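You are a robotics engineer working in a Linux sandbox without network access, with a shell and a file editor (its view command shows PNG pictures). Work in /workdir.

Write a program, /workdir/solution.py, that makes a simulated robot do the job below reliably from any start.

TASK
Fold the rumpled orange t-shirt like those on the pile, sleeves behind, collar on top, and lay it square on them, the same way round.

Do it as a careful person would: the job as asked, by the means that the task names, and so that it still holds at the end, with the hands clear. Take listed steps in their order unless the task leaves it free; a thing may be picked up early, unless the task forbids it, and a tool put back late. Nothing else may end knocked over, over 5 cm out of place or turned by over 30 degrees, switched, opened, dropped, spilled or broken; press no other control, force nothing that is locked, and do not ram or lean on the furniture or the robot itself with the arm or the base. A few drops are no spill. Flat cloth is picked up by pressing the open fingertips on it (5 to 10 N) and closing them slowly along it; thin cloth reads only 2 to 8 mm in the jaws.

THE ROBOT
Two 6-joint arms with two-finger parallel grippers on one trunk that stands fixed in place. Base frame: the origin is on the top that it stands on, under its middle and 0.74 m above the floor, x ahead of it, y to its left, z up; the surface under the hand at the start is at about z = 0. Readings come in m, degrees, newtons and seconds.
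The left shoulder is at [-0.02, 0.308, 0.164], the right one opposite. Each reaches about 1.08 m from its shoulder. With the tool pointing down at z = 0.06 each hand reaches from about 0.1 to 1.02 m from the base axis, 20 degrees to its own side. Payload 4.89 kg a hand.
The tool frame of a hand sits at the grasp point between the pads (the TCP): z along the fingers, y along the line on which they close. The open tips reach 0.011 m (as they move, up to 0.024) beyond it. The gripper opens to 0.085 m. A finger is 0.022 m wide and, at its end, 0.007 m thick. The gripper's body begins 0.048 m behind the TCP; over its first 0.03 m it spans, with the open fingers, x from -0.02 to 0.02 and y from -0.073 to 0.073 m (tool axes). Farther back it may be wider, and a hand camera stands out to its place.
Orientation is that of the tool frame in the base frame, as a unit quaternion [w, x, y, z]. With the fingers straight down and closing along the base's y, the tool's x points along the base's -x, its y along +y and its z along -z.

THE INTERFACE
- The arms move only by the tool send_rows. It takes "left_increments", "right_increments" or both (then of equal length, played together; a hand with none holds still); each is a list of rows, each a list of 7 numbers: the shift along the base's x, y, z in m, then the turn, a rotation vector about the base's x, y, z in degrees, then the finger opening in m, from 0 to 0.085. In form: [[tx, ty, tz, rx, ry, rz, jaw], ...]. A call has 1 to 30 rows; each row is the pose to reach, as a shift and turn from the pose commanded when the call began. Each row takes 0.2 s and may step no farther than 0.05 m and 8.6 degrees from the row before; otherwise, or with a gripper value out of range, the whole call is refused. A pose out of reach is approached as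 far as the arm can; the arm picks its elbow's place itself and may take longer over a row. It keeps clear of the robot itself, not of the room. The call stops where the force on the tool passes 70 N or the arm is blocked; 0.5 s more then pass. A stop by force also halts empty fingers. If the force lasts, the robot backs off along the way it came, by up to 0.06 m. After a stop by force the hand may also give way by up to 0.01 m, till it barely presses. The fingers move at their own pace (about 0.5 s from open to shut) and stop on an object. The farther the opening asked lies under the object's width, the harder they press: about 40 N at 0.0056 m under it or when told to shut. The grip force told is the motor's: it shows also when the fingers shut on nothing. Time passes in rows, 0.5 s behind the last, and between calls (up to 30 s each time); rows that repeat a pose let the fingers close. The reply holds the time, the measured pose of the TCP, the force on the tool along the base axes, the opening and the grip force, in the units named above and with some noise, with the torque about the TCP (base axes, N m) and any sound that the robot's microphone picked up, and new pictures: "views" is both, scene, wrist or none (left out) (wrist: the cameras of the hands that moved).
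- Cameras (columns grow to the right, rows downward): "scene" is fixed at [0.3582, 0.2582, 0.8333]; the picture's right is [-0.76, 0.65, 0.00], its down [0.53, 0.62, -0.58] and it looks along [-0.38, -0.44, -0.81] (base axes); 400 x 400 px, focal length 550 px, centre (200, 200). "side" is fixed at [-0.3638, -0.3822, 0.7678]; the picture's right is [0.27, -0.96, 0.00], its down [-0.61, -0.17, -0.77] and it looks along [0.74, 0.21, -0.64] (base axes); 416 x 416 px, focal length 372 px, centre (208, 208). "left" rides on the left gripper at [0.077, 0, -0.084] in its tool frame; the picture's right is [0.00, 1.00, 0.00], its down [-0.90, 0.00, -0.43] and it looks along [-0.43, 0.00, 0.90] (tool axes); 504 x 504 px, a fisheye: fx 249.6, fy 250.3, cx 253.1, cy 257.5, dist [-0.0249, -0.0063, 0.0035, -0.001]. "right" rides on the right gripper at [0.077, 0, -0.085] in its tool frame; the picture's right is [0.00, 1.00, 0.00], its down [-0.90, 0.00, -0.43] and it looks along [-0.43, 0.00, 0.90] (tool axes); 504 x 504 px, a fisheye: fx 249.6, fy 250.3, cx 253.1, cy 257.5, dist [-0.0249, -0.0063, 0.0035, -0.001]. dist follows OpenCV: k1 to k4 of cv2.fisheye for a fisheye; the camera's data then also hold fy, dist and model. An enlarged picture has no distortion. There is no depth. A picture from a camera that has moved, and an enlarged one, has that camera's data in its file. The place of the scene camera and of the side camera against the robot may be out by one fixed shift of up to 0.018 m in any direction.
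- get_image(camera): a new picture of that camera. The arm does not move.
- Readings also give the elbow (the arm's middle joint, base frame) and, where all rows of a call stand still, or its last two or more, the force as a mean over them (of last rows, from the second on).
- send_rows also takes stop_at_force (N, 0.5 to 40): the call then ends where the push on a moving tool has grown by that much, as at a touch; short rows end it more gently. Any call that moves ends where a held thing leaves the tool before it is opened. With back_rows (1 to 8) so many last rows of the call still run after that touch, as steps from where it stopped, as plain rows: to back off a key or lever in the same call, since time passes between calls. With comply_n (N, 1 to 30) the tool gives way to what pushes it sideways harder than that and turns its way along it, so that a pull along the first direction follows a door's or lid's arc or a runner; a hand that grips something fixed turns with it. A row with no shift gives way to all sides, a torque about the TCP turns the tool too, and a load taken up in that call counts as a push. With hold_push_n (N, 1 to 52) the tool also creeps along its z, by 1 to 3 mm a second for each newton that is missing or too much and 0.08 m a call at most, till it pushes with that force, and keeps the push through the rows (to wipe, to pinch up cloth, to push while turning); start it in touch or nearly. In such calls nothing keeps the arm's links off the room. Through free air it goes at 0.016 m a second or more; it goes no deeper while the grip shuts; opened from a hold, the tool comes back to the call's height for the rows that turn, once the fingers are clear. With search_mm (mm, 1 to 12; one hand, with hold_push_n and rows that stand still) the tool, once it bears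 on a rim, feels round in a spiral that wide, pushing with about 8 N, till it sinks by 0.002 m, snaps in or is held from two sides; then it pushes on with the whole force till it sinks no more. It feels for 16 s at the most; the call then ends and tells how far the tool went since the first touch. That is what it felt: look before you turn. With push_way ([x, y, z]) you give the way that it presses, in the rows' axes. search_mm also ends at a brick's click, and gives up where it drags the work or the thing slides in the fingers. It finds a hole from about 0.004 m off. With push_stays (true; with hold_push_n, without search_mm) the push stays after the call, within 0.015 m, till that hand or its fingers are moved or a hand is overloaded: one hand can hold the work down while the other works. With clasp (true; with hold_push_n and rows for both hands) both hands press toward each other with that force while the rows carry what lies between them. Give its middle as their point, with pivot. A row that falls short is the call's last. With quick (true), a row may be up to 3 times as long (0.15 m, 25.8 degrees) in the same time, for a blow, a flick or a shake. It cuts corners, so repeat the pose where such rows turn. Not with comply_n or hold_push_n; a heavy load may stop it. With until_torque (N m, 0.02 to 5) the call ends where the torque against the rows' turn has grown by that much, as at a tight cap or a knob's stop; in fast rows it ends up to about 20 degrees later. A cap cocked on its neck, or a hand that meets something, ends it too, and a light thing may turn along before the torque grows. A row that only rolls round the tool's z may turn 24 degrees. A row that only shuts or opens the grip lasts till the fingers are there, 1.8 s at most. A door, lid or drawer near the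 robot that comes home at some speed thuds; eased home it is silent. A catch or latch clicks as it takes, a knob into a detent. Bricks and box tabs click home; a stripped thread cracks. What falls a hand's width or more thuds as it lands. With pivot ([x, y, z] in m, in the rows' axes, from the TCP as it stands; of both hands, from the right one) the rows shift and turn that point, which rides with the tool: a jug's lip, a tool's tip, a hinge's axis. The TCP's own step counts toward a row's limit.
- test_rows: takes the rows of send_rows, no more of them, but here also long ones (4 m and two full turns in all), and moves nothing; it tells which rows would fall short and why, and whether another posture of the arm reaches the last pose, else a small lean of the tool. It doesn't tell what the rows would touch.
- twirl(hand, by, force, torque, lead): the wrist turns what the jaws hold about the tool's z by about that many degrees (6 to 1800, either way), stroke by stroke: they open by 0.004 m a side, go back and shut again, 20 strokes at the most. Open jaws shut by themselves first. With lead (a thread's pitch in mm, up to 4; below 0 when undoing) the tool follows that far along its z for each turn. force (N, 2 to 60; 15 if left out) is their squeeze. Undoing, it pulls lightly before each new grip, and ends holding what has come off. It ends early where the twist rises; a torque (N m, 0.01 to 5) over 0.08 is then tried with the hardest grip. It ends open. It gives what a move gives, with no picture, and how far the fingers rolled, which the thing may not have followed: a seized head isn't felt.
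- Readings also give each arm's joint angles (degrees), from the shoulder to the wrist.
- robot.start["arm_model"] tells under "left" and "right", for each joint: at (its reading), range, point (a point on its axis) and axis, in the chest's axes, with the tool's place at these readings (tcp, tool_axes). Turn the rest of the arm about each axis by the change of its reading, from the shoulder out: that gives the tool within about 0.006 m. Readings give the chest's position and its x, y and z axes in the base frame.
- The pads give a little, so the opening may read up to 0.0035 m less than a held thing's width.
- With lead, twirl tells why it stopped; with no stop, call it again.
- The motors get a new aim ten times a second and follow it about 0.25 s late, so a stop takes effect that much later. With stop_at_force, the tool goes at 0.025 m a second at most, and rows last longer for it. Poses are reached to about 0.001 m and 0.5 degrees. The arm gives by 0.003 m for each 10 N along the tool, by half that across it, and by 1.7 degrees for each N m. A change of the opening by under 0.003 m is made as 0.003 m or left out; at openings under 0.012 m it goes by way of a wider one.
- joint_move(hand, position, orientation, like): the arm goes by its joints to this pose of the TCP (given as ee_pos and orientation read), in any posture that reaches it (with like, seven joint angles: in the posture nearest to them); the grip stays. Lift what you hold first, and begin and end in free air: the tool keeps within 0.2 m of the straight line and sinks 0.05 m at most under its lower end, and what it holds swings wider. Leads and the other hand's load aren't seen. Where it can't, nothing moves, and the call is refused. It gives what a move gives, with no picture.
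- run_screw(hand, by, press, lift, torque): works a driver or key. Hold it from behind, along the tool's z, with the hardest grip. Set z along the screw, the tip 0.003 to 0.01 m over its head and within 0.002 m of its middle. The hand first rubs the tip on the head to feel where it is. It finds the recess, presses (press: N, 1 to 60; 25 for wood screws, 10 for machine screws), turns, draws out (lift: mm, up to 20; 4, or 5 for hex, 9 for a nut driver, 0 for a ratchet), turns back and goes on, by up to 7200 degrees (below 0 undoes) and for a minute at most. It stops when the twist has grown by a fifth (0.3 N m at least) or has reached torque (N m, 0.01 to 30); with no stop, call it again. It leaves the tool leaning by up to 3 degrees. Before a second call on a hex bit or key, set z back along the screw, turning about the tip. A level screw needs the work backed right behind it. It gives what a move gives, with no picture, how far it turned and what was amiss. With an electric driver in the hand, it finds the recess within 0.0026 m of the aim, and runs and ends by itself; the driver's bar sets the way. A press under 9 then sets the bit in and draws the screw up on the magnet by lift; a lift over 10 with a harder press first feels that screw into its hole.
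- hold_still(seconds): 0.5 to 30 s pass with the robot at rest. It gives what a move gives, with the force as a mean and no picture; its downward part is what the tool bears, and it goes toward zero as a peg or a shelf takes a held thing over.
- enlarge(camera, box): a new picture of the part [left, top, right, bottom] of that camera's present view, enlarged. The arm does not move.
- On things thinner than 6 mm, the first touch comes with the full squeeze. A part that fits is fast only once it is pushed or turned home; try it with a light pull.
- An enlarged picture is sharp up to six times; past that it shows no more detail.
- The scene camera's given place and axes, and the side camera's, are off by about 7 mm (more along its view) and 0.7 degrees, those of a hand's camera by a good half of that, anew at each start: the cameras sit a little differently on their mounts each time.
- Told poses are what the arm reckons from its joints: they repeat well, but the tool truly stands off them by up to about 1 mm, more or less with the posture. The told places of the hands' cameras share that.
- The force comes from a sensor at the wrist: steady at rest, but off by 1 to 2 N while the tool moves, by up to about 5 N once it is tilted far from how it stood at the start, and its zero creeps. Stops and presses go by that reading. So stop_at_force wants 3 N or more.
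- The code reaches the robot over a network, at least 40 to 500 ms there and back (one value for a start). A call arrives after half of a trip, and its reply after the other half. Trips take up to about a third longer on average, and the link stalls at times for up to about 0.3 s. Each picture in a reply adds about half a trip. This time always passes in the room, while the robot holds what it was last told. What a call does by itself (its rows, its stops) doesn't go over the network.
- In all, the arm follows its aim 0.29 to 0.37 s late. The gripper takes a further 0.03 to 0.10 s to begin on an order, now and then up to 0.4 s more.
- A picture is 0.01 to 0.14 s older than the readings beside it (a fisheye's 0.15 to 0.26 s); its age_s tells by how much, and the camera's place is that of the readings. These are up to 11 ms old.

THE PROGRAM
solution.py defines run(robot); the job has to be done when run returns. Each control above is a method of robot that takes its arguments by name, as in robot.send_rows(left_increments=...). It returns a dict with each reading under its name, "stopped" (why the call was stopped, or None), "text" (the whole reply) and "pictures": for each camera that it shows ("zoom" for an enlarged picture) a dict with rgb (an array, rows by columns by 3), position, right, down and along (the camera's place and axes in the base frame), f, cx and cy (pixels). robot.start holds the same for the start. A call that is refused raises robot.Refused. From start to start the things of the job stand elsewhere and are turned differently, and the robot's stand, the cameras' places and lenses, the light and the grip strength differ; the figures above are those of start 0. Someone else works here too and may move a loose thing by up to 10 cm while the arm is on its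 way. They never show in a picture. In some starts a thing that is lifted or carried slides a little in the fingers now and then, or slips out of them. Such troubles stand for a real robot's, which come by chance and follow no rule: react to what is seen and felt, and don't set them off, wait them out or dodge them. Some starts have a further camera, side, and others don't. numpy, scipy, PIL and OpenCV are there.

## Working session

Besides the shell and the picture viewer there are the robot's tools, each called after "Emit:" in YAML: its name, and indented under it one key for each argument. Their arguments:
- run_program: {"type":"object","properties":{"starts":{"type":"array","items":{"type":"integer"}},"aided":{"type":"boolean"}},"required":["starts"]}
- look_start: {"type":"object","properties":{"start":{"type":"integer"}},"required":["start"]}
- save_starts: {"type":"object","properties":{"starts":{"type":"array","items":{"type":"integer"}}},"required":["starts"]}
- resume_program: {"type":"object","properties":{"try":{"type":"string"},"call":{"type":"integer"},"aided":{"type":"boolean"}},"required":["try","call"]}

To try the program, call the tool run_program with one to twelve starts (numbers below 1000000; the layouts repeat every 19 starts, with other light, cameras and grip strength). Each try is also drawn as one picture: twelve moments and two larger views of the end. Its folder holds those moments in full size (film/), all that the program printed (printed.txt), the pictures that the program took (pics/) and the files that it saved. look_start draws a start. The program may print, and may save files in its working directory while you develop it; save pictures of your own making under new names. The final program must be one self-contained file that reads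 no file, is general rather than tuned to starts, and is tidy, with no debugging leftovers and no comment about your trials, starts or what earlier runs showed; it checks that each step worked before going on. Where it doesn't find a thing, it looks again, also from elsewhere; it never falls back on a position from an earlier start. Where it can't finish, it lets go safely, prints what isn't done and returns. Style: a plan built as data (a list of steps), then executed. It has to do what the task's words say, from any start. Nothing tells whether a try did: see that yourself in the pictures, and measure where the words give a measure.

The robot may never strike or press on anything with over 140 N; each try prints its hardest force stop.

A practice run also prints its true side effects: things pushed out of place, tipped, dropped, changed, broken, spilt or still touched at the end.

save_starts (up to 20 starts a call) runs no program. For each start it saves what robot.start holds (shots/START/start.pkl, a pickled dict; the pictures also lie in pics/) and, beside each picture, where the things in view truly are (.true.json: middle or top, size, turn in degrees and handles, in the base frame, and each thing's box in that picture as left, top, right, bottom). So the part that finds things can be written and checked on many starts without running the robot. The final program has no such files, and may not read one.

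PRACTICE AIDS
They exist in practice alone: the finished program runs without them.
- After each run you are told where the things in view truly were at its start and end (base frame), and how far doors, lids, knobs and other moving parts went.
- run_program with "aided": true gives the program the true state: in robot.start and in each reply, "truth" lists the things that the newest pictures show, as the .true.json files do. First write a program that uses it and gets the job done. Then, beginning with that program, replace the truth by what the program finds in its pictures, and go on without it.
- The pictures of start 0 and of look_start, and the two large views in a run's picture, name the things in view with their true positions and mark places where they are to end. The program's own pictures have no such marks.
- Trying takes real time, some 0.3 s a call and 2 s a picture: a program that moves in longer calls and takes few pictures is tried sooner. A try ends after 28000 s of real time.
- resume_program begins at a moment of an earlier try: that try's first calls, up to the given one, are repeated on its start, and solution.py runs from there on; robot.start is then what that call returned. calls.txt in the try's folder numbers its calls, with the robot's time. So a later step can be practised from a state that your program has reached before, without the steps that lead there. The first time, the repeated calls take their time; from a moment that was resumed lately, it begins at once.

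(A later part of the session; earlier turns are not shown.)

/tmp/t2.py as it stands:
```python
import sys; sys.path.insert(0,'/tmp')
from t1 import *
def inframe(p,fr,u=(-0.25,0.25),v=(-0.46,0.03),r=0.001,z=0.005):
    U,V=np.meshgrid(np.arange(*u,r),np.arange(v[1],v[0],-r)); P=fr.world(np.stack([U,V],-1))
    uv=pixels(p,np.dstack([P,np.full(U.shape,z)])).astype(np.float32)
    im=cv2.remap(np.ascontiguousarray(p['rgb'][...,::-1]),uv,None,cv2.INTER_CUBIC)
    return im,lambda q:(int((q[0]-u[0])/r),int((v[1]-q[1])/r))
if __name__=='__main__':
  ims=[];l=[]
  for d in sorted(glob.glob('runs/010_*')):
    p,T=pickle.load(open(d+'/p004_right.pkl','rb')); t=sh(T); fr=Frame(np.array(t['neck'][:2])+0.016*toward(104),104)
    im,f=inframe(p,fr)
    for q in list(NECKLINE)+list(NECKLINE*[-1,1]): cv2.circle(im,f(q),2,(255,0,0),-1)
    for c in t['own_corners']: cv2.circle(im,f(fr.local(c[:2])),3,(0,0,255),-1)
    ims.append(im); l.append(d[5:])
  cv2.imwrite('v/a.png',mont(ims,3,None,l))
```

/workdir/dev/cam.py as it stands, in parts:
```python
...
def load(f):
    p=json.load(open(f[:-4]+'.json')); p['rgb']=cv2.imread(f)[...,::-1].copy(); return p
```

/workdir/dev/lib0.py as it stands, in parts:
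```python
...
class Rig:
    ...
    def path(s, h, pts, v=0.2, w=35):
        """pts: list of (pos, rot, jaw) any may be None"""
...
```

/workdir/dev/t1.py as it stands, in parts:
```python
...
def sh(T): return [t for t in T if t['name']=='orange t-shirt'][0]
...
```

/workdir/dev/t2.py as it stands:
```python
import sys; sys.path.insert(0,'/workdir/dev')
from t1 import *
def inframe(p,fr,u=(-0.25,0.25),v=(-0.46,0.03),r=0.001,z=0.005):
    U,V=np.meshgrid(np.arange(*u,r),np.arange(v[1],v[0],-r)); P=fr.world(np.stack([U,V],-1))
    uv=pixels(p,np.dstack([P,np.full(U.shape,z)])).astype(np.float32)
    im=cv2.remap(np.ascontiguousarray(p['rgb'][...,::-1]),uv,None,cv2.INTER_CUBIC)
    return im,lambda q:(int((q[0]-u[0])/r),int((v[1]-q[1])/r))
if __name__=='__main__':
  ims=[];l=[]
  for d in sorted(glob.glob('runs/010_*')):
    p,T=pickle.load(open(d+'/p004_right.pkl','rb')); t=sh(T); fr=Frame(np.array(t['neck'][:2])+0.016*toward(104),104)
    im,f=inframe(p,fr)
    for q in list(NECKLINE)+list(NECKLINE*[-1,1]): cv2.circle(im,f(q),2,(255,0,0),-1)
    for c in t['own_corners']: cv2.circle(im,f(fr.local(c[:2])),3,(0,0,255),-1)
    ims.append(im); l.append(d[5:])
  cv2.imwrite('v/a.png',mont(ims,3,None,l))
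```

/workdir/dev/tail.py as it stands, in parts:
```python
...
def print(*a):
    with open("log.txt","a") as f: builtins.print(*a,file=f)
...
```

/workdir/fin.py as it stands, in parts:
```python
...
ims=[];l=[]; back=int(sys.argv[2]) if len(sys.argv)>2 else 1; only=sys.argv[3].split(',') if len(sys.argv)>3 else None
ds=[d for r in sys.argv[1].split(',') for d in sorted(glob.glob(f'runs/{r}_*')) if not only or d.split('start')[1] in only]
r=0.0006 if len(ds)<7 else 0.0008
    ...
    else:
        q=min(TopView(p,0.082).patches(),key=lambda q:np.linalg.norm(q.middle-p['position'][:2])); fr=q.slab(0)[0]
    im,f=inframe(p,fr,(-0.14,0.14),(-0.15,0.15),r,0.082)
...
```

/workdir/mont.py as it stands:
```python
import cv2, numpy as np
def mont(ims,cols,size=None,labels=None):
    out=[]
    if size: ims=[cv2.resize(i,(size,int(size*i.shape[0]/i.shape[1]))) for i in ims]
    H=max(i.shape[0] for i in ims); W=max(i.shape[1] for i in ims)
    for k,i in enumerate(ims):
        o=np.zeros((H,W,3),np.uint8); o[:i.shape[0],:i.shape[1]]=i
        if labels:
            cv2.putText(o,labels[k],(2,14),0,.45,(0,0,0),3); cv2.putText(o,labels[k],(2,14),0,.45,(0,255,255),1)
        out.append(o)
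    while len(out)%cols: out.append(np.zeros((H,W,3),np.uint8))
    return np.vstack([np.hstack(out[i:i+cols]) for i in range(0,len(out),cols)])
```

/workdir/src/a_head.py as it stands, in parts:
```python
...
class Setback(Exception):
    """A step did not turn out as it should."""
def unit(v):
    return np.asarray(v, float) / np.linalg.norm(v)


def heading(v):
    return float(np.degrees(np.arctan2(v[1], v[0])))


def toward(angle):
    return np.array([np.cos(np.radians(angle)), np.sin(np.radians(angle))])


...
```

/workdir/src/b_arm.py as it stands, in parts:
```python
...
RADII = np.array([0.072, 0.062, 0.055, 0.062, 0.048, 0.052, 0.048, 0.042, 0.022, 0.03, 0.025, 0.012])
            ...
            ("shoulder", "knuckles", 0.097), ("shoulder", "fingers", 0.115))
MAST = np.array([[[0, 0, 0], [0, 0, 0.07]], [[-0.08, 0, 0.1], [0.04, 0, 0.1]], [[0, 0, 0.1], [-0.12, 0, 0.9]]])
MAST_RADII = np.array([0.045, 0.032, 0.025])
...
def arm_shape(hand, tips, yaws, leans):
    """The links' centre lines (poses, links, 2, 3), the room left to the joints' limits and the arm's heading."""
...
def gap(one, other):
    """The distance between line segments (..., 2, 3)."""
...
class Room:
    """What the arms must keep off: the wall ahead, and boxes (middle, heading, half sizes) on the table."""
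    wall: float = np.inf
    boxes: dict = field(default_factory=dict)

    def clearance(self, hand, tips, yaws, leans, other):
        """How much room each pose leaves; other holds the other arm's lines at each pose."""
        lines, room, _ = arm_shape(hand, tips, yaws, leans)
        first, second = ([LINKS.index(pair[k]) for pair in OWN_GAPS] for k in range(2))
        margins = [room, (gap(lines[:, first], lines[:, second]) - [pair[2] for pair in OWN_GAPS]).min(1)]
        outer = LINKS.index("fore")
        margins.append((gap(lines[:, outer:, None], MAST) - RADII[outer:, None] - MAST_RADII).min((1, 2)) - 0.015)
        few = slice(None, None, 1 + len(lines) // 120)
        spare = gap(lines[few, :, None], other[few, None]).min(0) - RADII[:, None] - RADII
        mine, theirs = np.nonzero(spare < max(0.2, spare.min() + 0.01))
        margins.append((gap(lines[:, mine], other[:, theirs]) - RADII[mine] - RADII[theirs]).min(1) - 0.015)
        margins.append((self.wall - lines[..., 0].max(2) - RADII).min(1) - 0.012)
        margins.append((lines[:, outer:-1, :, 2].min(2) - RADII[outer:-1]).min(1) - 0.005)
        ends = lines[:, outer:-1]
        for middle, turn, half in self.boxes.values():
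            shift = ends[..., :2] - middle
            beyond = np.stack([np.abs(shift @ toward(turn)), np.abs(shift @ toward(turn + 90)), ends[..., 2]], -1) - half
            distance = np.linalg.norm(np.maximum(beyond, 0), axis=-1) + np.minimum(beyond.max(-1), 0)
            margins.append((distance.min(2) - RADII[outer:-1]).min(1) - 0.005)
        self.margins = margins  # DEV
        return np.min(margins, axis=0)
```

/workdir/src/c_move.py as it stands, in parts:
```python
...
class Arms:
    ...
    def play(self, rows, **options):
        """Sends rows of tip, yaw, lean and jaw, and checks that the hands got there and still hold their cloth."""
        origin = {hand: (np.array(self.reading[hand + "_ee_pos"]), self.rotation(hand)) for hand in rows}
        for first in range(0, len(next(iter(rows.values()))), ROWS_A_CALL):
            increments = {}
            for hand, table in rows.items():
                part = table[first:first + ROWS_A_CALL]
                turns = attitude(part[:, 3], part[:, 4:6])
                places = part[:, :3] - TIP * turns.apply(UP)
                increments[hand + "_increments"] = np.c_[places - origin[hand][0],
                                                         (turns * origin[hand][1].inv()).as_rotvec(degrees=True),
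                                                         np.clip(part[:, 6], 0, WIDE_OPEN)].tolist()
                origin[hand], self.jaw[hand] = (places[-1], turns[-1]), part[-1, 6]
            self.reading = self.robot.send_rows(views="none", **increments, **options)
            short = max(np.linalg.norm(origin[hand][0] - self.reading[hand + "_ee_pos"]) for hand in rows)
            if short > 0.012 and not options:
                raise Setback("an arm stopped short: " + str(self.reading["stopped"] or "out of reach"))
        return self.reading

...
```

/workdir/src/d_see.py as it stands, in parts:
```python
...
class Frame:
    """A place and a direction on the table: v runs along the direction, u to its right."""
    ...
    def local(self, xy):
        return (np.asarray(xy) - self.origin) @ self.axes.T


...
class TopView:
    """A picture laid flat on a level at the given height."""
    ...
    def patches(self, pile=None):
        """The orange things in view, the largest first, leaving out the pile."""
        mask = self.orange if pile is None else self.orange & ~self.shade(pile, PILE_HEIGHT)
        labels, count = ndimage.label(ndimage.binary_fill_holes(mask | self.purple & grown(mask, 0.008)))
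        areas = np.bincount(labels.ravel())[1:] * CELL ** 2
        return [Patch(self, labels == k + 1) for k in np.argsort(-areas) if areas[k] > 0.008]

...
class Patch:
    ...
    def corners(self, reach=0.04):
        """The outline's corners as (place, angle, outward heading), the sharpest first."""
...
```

View /workdir/v/b.png

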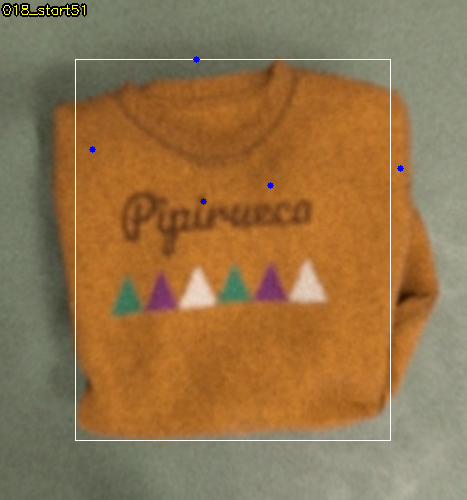

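View /workdir/v/a.png

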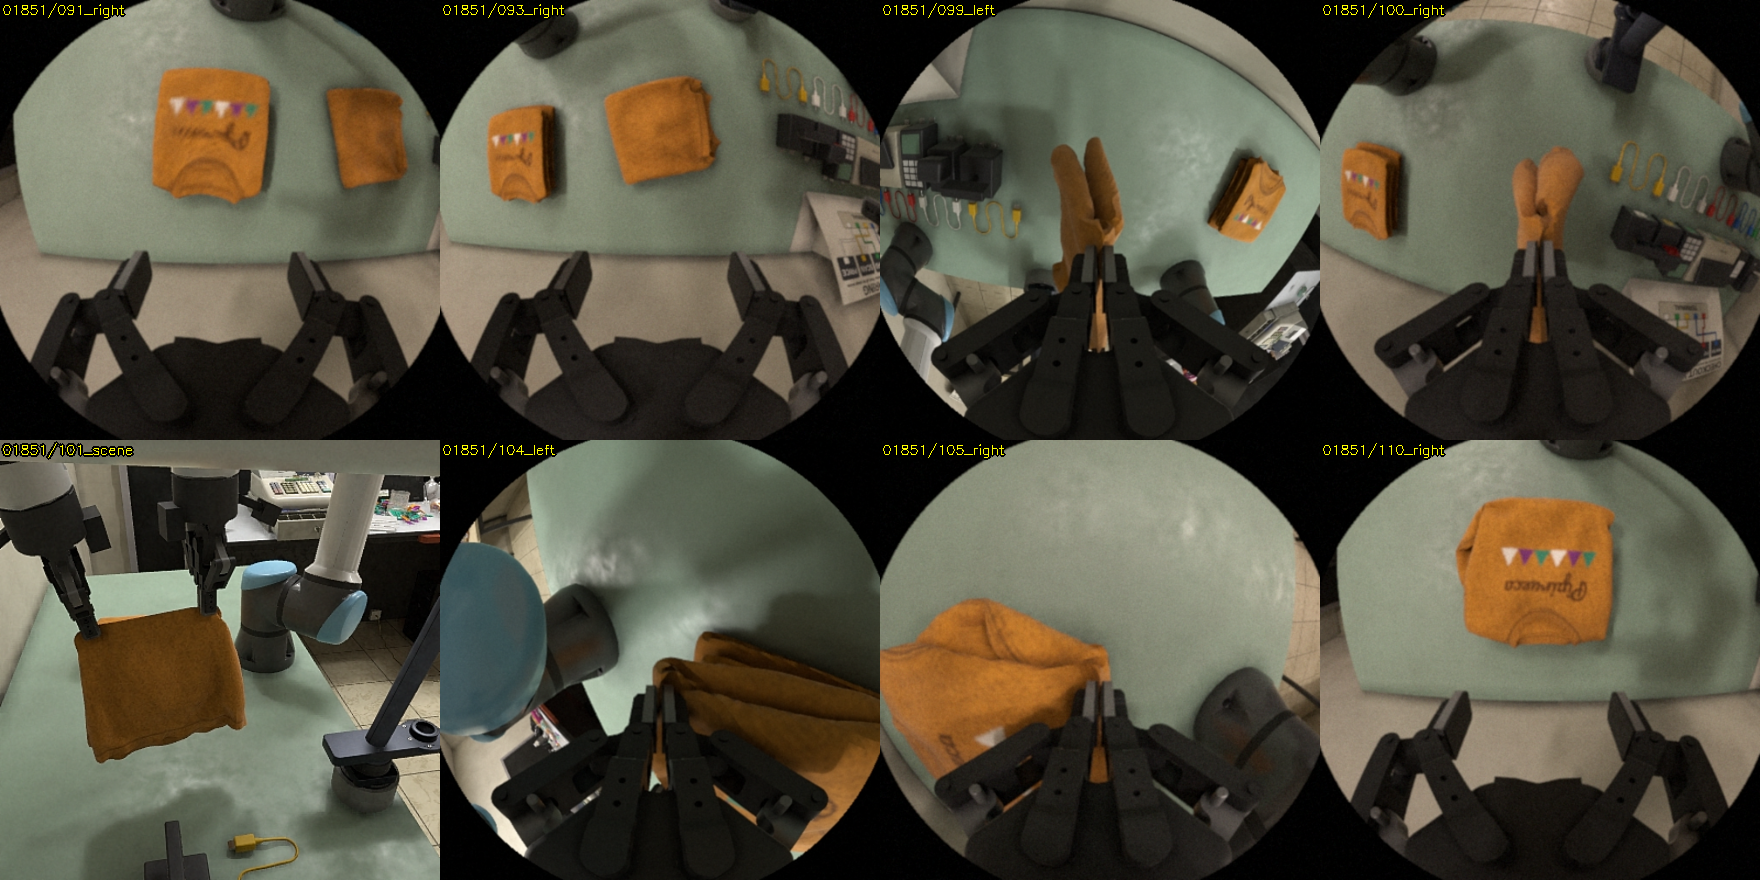

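```bash
cd /workdir && cat > /tmp/hp.py <<'E'
import sys; sys.path.insert(0,'/workdir/dev')
from t2 import *
ims=[];l=[]
for d in sorted(sum((glob.glob(f'runs/{r}_*') for r in sys.argv[1].split(',')),[])):
    fs=sorted(glob.glob(d+'/p*left.pkl'))
    if len(fs)<2: continue
    p,T=pickle.load(open(fs[1],'rb')); cloth=min(TopView(p,0.005).patches(),key=lambda q:np.linalg.norm(q.middle-p['position'][:2]))
    tip, _, out = max(cloth.corners(), key=lambda c: np.linalg.norm(c[0] - cloth.middle) - c[1] / 2500 + 0.03 * toward(45) @ toward(c[2]))
    out = heading(toward(out) + unit(tip - cloth.middle)); spot, across = tip - 0.038 * toward(out), out + 38
    fr=Frame(cloth.middle,out); im,f=inframe(p,fr,(-0.15,0.15),(-0.14,0.16),0.001)
    cv2.line(im,f(fr.local(spot-0.02*toward(across))),f(fr.local(spot+0.02*toward(across))),(255,0,0),2)
    if T:
        for k,c in enumerate(sh(T)['own_corners']): cv2.putText(im,str(k),f(fr.local(c[:2])),0,0.5,(255,255,255))
    ims.append(im); l.append(d[5:]+' %d'%out)
cv2.imwrite('v/a.png',mont(ims,6,None,l))
E
python3 /tmp/hp.py 012,013; grep -v pic runs/013_start49/log.txt | tail -16 | cut -c1-220
```

```text
  File "solution.py", line 939, in run
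    try: trial(Spy(robot))
         ~~~~~^^^^^^^^^^^^
  File "solution.py", line 896, in trial
    j.shake_out(); j.look(); print('hem',j.hem_shows())
    ~~~~~~~~~~~^^
  File "solution.py", line 750, in shake_out
    arms.pinch({"right": Pinch(spot, heading(drag) + 127, later=raised + later)})
    ~~~~~~~~~~^^^^^^^^^^^^^^^^^^^^^^^^^^^^^^^^^^^^^^^^^^^^^^^^^^^^^^^^^^^^^^^^^^^
  File "solution.py", line 367, in pinch
    self.check_grips()
    ~~~~~~~~~~~~~~~~^^
  File "solution.py", line 372, in check_grips
    raise Setback(f"the {hand} hand holds no cloth")
<run_path>.Setback: the right hand holds no cloth
```

View /workdir/v/a.png

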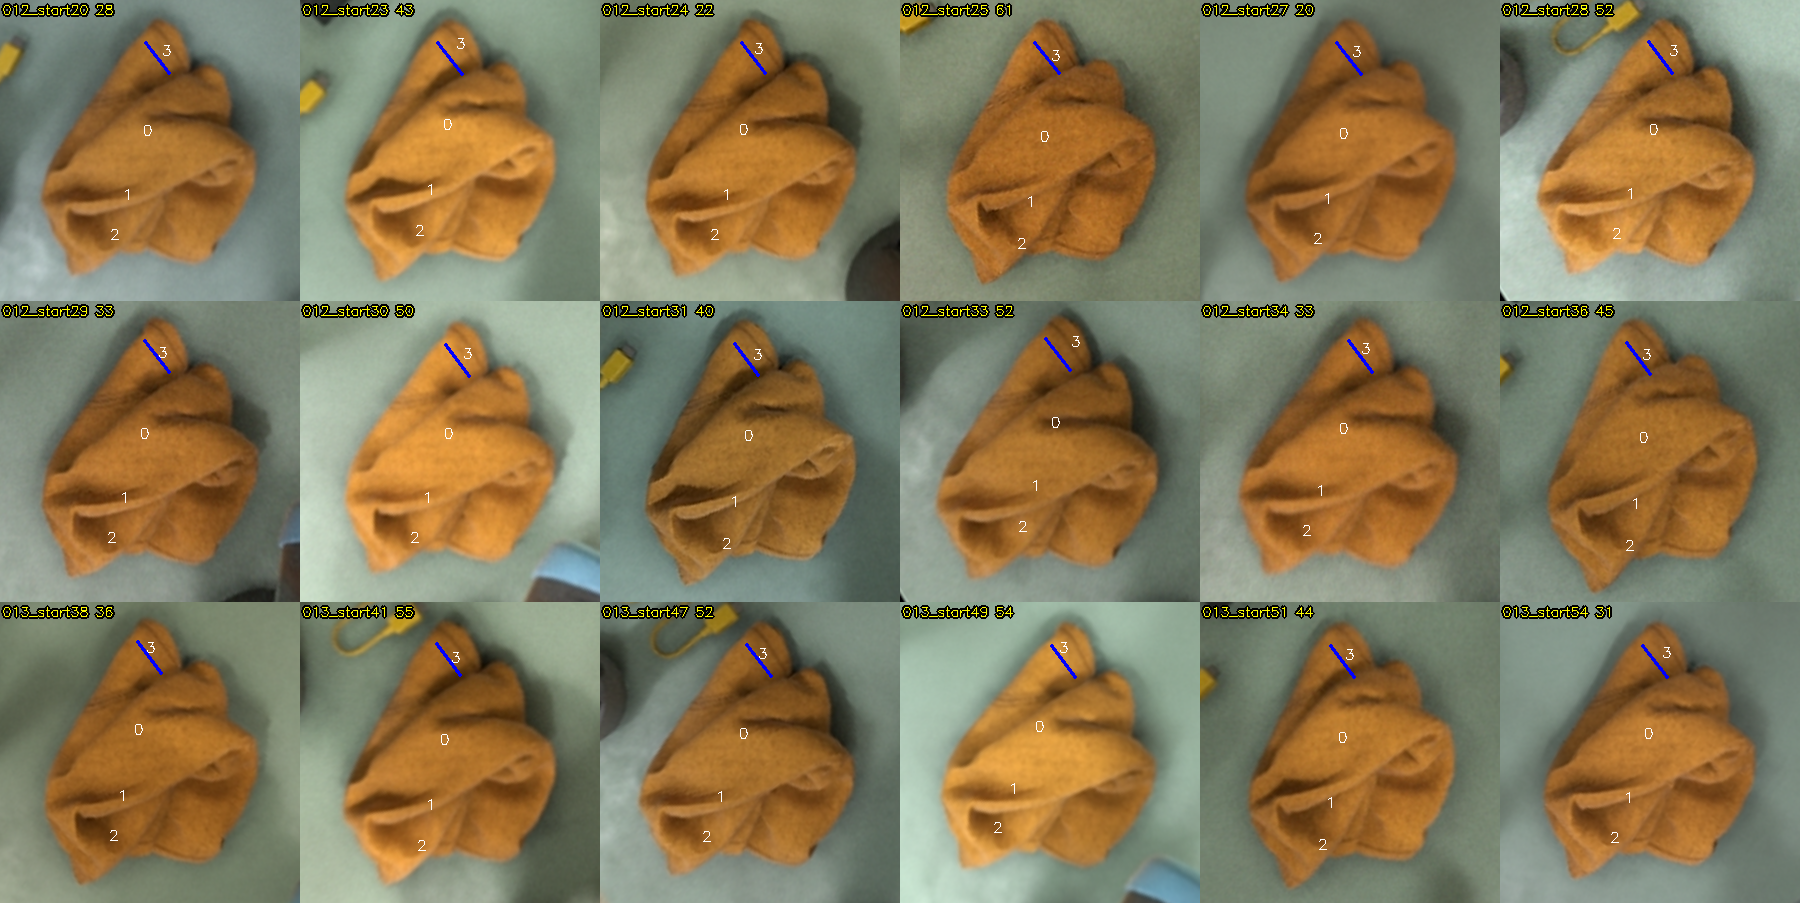

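```bash
cd /workdir && for d in runs/012_* runs/013_*; do echo -n "$d "; grep -A2 -m1 'n=1 L .* w0.0[01]' $d/log.txt | head -2 | sed 's/.*n=[0-9]* //' | tr '\n' ' '; echo; done; grep -v pic runs/013_start49/log.txt | head -20 | cut -c1-200; python3 show.py 012 1:3 0.002
```

```text
runs/012_start20 
runs/012_start23 
runs/012_start24 
runs/012_start25 
runs/012_start27 
runs/012_start28 
runs/012_start29 
runs/012_start30 
runs/012_start31 
runs/012_start33 
runs/012_start34 
runs/012_start36 
runs/013_start38 L [0.294, -0.113, 0.029] F[-0.1, -0.7, 1.3] w0.006 g42.0  L [0.525, -0.37, 0.071] F[-1.2, 0.6, 0.1] w0.0056 g41.7  
runs/013_start41 L [0.18, -0.084, 0.028] F[0.1, 0.1, 6.7] w0.0065 g10.9  L [0.519, -0.369, 0.069] F[0.5, 1.7, 0.0] w0.0059 g10.3  
runs/013_start47 L [0.173, -0.088, 0.027] F[-1.3, -0.2, 5.6] w0.008 g10.5  L [0.526, -0.369, 0.07] F[-1.2, 1.2, 0.5] w0.0077 g9.3  
runs/013_start49 L [0.252, -0.158, 0.029] F[-0.4, 0.3, 3.2] w0.0072 g22.5  L [0.52, -0.369, 0.07] F[-1.0, -0.1, 0.5] w0.0068 g21.7  
runs/013_start51 L [0.334, -0.015, 0.028] F[0.6, -0.2, 2.7] w0.0059 g24.4  L [0.566, -0.366, 0.07] F[0.2, 0.1, 0.0] w0.0056 g38.9  
runs/013_start54 L [0.324, -0.088, 0.027] F[-0.5, 0.9, 6.4] w0.0067 g20.1  L [0.57, -0.366, 0.069] F[0.1, 0.7, 0.4] w0.0065 g18.7  
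#1 t=2.4 real=2 cpu=0.2 n=6 L [0.403, -0.04, 0.323] F[0.1, 0.3, 0.5] w0.0852 g0.1 R [0.217, -0.66, 0.303] F[0.0, 0.0, 0.2] w0.0852 g0.1 
#3 t=5.0 real=2 cpu=0.1 n=1 R [0.217, -0.66, 0.303] F[-0.3, -0.1, 0.7] w0.0852 g0.0 
#5 t=7.8 real=2 cpu=0.1 n=3 R [0.149, -0.643, 0.303] F[-0.2, 0.2, 0.8] w0.0852 g0.0 
#7 t=10.3 real=2 cpu=0.1 n=2 R [0.146, -0.643, 0.382] F[-0.3, 0.3, -0.3] w0.0852 g0.1 
#9 t=16.9 real=6 cpu=0.1 n=22 R [-0.003, -0.668, 0.383] F[-0.4, 0.5, 0.6] w0.0852 g0.0 
Room(wall=0.5960000000000006, boxes={'clutter': (array([0.266, 0.35 ]), 0, array([0.06, 0.3 , 0.08])), 'tall clutter': (array([0.526, 0.456]), 0, array([0.07, 0.3 , 0.24])), 'pile': (array([ 0.0688758
#11 t=23.8 real=6 cpu=0.2 n=22 L [0.297, -0.14, 0.372] F[-0.2, 0.7, 0.5] w0.0852 g0.0 R [0.376, -0.76, 0.242] F[-0.5, 0.3, 0.6] w0.0852 g0.0 
#13 t=27.9 real=11 cpu=0.2 n=9 L [0.252, -0.157, 0.032] F[-0.4, 0.2, 1.4] w0.0404 g0.5 
#14 t=29.7 real=18 cpu=0.0 n=3 L [0.252, -0.158, 0.029] F[-0.7, 0.4, 2.0] w0.0404 g0.2 
#15 t=32.3 real=32 cpu=0.0 n=1 L [0.252, -0.158, 0.029] F[-0.4, 0.3, 3.2] w0.0072 g22.5 
#16 t=38.9 real=93 cpu=0.1 n=26 L [0.52, -0.369, 0.07] F[-1.0, -0.1, 0.5] w0.0068 g21.7 
#17 t=42.6 real=51 cpu=0.1 n=12 R [0.276, -0.24, 0.372] F[0.2, 0.6, 0.2] w0.0852 g0.1 
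#19 t=46.9 real=43 cpu=0.3 n=9 R [0.269, -0.295, 0.035] F[0.2, 0.6, 0.8] w0.0408 g0.0 
   ! right hand out of reach, approached as far as the arm can: row 9 (row 9: the arm would meet the robot's body; short by 0.005 m and 0.0 degrees)
#20 t=48.3 real=16 cpu=0.0 n=3 R [0.269, -0.295, 0.035] F[-0.5, 0.6, 0.7] w0.0408 g0.2 
   ! right hand out of reach, approached as far as the arm can: row 1 (row 1: the arm would meet the robot's body; short by 0.0 m and 0.0 degrees)
#21 t=50.1 real=23 cpu=0.0 n=1 R [0.269, -0.295, 0.036] F[-0.1, 0.5, 0.6] w0.0 g21.5 
Traceback (most recent call last):
  File "solution.py", line 939, in run
    try: trial(Spy(robot))Traceback (most recent call last):
  File "/workdir/show.py", line 23, in <module>
    cv2.imwrite('v/a.png',mont(ims,n if n>2 else 3*n,None,l))
                          ~~~~^^^^^^^^^^^^^^^^^^^^^^^^^^^^^^
  File "/workdir/mont.py", line 5, in mont
    H=max(i.shape[0] for i in ims); W=max(i.shape[1] for i in ims)
ValueError: max() iterable argument is empty
```

View /workdir/v/a.png

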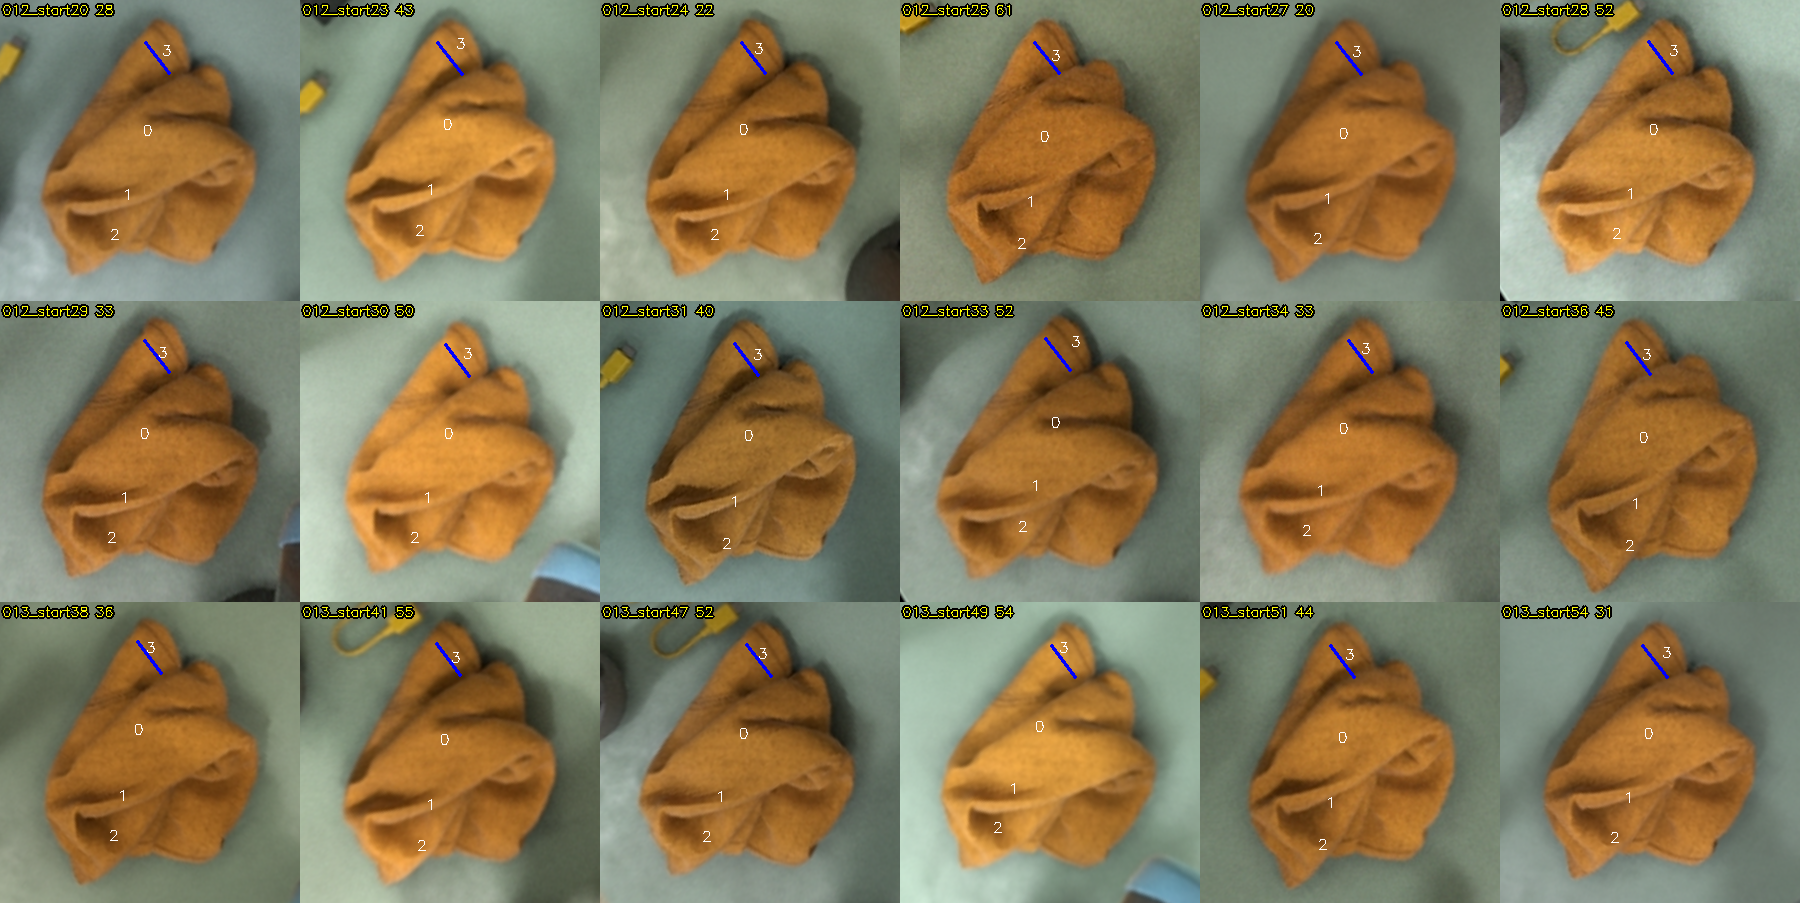

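```bash
cd /workdir && grep -v pic runs/013_start47/log.txt | grep -n -B1 -A6 'leant\|lean' | cut -c1-330 | head -30; tail -8 runs/013_start47/calls.txt | cut -c1-300; grep -h '   !' runs/01[1-8]_*/log.txt | sed 's/[0-9.]\+/N/g' | sort | uniq -c | sort -rn | head -20
```

```text
42-#45 t=113.5 real=9 cpu=0.4 n=18 L [0.135, -0.256, 0.031] F[-0.4, -0.6, -0.9] w0.0304 g0.0 R [0.25, -0.511, 0.028] F[-0.4, -0.8, 0.6] w0.0304 g0.1 
43:   ! the left forearm leant on something, up to 40 N
44-   ! hardest press of base, trunk or arm so far: 39 N
45-#46 t=115.7 real=15 cpu=0.0 n=3 L [0.13, -0.258, 0.043] F[0.0, 0.1, -1.6] w0.0304 g0.1 R [0.25, -0.511, 0.028] F[-1.0, -1.1, 1.2] w0.0304 g0.0 stopped in row 3 (left hand): the arm was blocked (forearm on somethin
46:   ! the left forearm leant on something, up to 79 N
47-   ! hardest press of base, trunk or arm so far: 77 N
48-   ! stops so far: 1
49-   ! stopped in row 3 (left hand): the arm was blocked (forearm on something outside); the commanded pose is now the measured one
50-#47 t=117.1 real=12 cpu=0.0 n=1 L [0.129, -0.258, 0.043] F[0.0, -0.3, -1.5] w0.0 g16.6 R [0.25, -0.511, 0.028] F[-1.0, -0.9, 2.2] w0.0024 g20.8 
51-   ! hardest press of base, trunk or arm so far: 77 N
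52-   ! stops so far: 1
40 100.9 s send_rows
41 102.8 s send_rows
42 104.5 s send_rows
43 108.1 s send_rows
44 108.4 s get_image
45 113.5 s send_rows
46 115.7 s send_rows
47 117.1 s send_rows
      3    ! right hand out of reach, approached as far as the arm can: row N (row N: the arm would meet the robot's body; short by N m and N degrees)
      3    ! hardest press of base, trunk or arm so far: N N
      2    ! the left forearm leant on something, up to N N
      2    ! stops so far: N
      1    ! stopped in row N (left hand): the arm was blocked (forearm on something outside); the commanded pose is now the measured one
      1    ! right hand out of reach, approached as far as the arm can: row N (row N: the arm would meet the other arm; short by N m and N degrees)
      1    ! left hand out of reach, approached as far as the arm can: row N (row N: the arm would meet the other arm; short by N m and N degrees)
      1    ! left hand out of reach, approached as far as the arm can: row N (row N: joint N at its end (N is at the shoulder); short by N m and N degrees)
```

```bash
cd /workdir && cp -r src src_v1 && python3 - <<'E'
import re
p='src/b_arm.py'; s=open(p).read()
s=s.replace("[[-0.08, 0, 0.1], [0.04, 0, 0.1]]","[[-0.08, 0, 0.1], [0.045, 0, 0.1]]")
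s=s.replace('''    wall: float = np.inf
    boxes: dict = field(default_factory=dict)
''','''    wall: float = np.inf
    boxes: dict = field(default_factory=dict)
    caution: float = 0.0
''')
s=s.replace("margins.append((gap(lines[:, outer:, None], MAST) - RADII[outer:, None] - MAST_RADII).min((1, 2)) - 0.015)",
"margins.append((gap(lines[:, outer:, None], MAST) - RADII[outer:, None] - MAST_RADII).min((1, 2)) - 0.015 - self.caution)")
s=s.replace("ends = lines[:, outer:-1]\n","ends = np.concatenate([lines[:, outer:-1], lines[:, outer:-1].mean(2, keepdims=True)], 2)\n")
s=s.replace("margins.append((distance.min(2) - RADII[outer:-1]).min(1) - 0.005)","margins.append((distance.min(2) - RADII[outer:-1]).min(1) - 0.005 - self.caution)")
open(p,'w').write(s)
p='src/c_move.py'; s=open(p).read()
s=s.replace('''            short = max(np.linalg.norm(origin[hand][0] - self.reading[hand + "_ee_pos"]) for hand in rows)
''','''            if "leant on" in self.reading["text"]:
                self.room.caution += 0.01
                raise Setback("an arm touched something")
            short = max(np.linalg.norm(origin[hand][0] - self.reading[hand + "_ee_pos"]) for hand in rows)
''')
open(p,'w').write(s)
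E
cat > /tmp/arm47.py <<'E'
import sys; sys.path.insert(0,'/workdir/dev')
from t1 import *
for lean in [(0,-24),(0,-32),(-8,-24),(8,-24),(-16,-24)]:
  for yaw in (-77,-97,-57,103):
    L,room,sw=arm_shape('left',np.array([[0.135,-0.262,0.008]]),np.array([yaw]),np.array([lean],float)); print(lean,yaw,L[0,4].round(3).tolist(),L[0,5].round(3).tolist()); break
E
python3 /tmp/arm47.py; cat dev/t1.py | head -20; cat dev/fake.py
```

```text
(0, -24) -77 [[0.135, 0.202, 0.521], [0.221, -0.023, 0.211]] [[0.24, -0.016, 0.211], [0.102, -0.068, 0.211]]
(0, -32) -77 [[0.143, 0.197, 0.516], [0.22, 0.006, 0.182]] [[0.239, 0.014, 0.182], [0.102, -0.042, 0.182]]
(-8, -24) -77 [[0.148, 0.206, 0.521], [0.248, -0.017, 0.214]] [[0.266, -0.008, 0.214], [0.132, -0.069, 0.214]]
(8, -24) -77 [[0.123, 0.194, 0.518], [0.194, -0.031, 0.204]] [[0.213, -0.025, 0.204], [0.072, -0.068, 0.204]]
(-16, -24) -77 [[0.161, 0.208, 0.518], [0.274, -0.012, 0.214]] [[0.292, -0.003, 0.214], [0.162, -0.07, 0.214]]
import sys,glob,os,time,pickle,json; sys.path[:0]=['/workdir/dev','/workdir']
from mont import mont
exec(''.join(open(f).read() for f in sorted(glob.glob('/workdir/src/[a-d]_*.py'))))
np.set_printoptions(precision=3,suppress=True)
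def sh(T): return [t for t in T if t['name']=='orange t-shirt'][0]
def draw(view,patch=None,pts=(),box=(-0.02,0.68,-0.62,0.1),k=1.0):
    im=view.rgb[...,::-1].clip(0,255).astype(np.uint8).copy()
    f=lambda p:tuple(int(v) for v in (((np.asarray(p)-GRID[0,0])/CELL+0.5)*k)[::-1])
    im=cv2.resize(im,None,fx=k,fy=k)
    if patch is not None:
        for p in patch.outline[::3]: im[f(p)[::-1]]=(255,255,255)
    for p in pts: cv2.circle(im,f(p),2,(255,0,0),-1)
    a,b=f([box[0],box[2]]),f([box[1],box[3]]); return im[a[1]:b[1],a[0]:b[0]]
if __name__=='__main__':
  for n in range(19):
    s=pickle.load(open(f'shots/{n}/start.pkl','rb')); t=time.time()
    vr,vl=TopView(s['pictures']['right'],0),TopView(s['pictures']['left'],0); W=vr.wall()
    print(n,'wall %.3f %.3f'%(W,vl.wall()),'clear %.3f %.3f'%(vl.clear_until(W-0.38,W-0.22),vl.clear_until(W-0.2,W-0.04)),'t %.1f'%(time.time()-t))
  ims=[];l=[]
  for d in sorted(glob.glob('runs/01[01]_*')):
"""kinematic stand-in for the robot, to check programs' motions offline"""
import numpy as np, pickle, json, glob
from scipy.spatial.transform import Rotation as Rot
class Fake:
    class Refused(Exception): pass
    def __init__(s,n):
        s.start=pickle.load(open(f'/workdir/shots/{n}/start.pkl','rb')); T={}
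        for f in glob.glob(f'/workdir/shots/{n}/pics/*.true.json'):
            for t in json.load(open(f))['things']: T[t['name']]=t
        s.start['truth']=list(T.values()); s.now={k:v for k,v in s.start.items() if k not in('pictures',)}; s.now['text']=''; s.now['stopped']=None; s.trace=[]
    def send_rows(s,views='none',**kw):
        for h in ('left','right'):
            r=kw.get(h+'_increments')
            if r is None: continue
            r=np.array(r); assert len(r)<=30
            d=np.linalg.norm(np.diff(np.vstack([[0,0,0],r[:,:3]]),axis=0),axis=1).max(); R=Rot.from_rotvec(np.vstack([[0,0,0],r[:,3:6]]),degrees=True)
            a=np.degrees((R[1:]*R[:-1].inv()).magnitude()).max(); lim=3 if kw.get('quick') else 1
            if d>0.05*lim or a>8.6*lim: raise s.Refused(f'{h} step {d} {a}')
            w,x,y,z=s.now[h+'_orientation']; q=(R[-1]*Rot.from_quat([x,y,z,w])).as_quat()
            s.now[h+'_ee_pos']=(np.array(s.now[h+'_ee_pos'])+r[-1,:3]).tolist(); s.now[h+'_orientation']=[q[3],*q[:3]]; s.now[h+'_width']=max(r[-1,6],0.004); n=len(r)
        s.now['t']+=n*.2+.7
        return dict(s.now)
    def get_image(s,camera): return dict(s.now,pictures={})
    def hold_still(s,seconds): return dict(s.now)
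```

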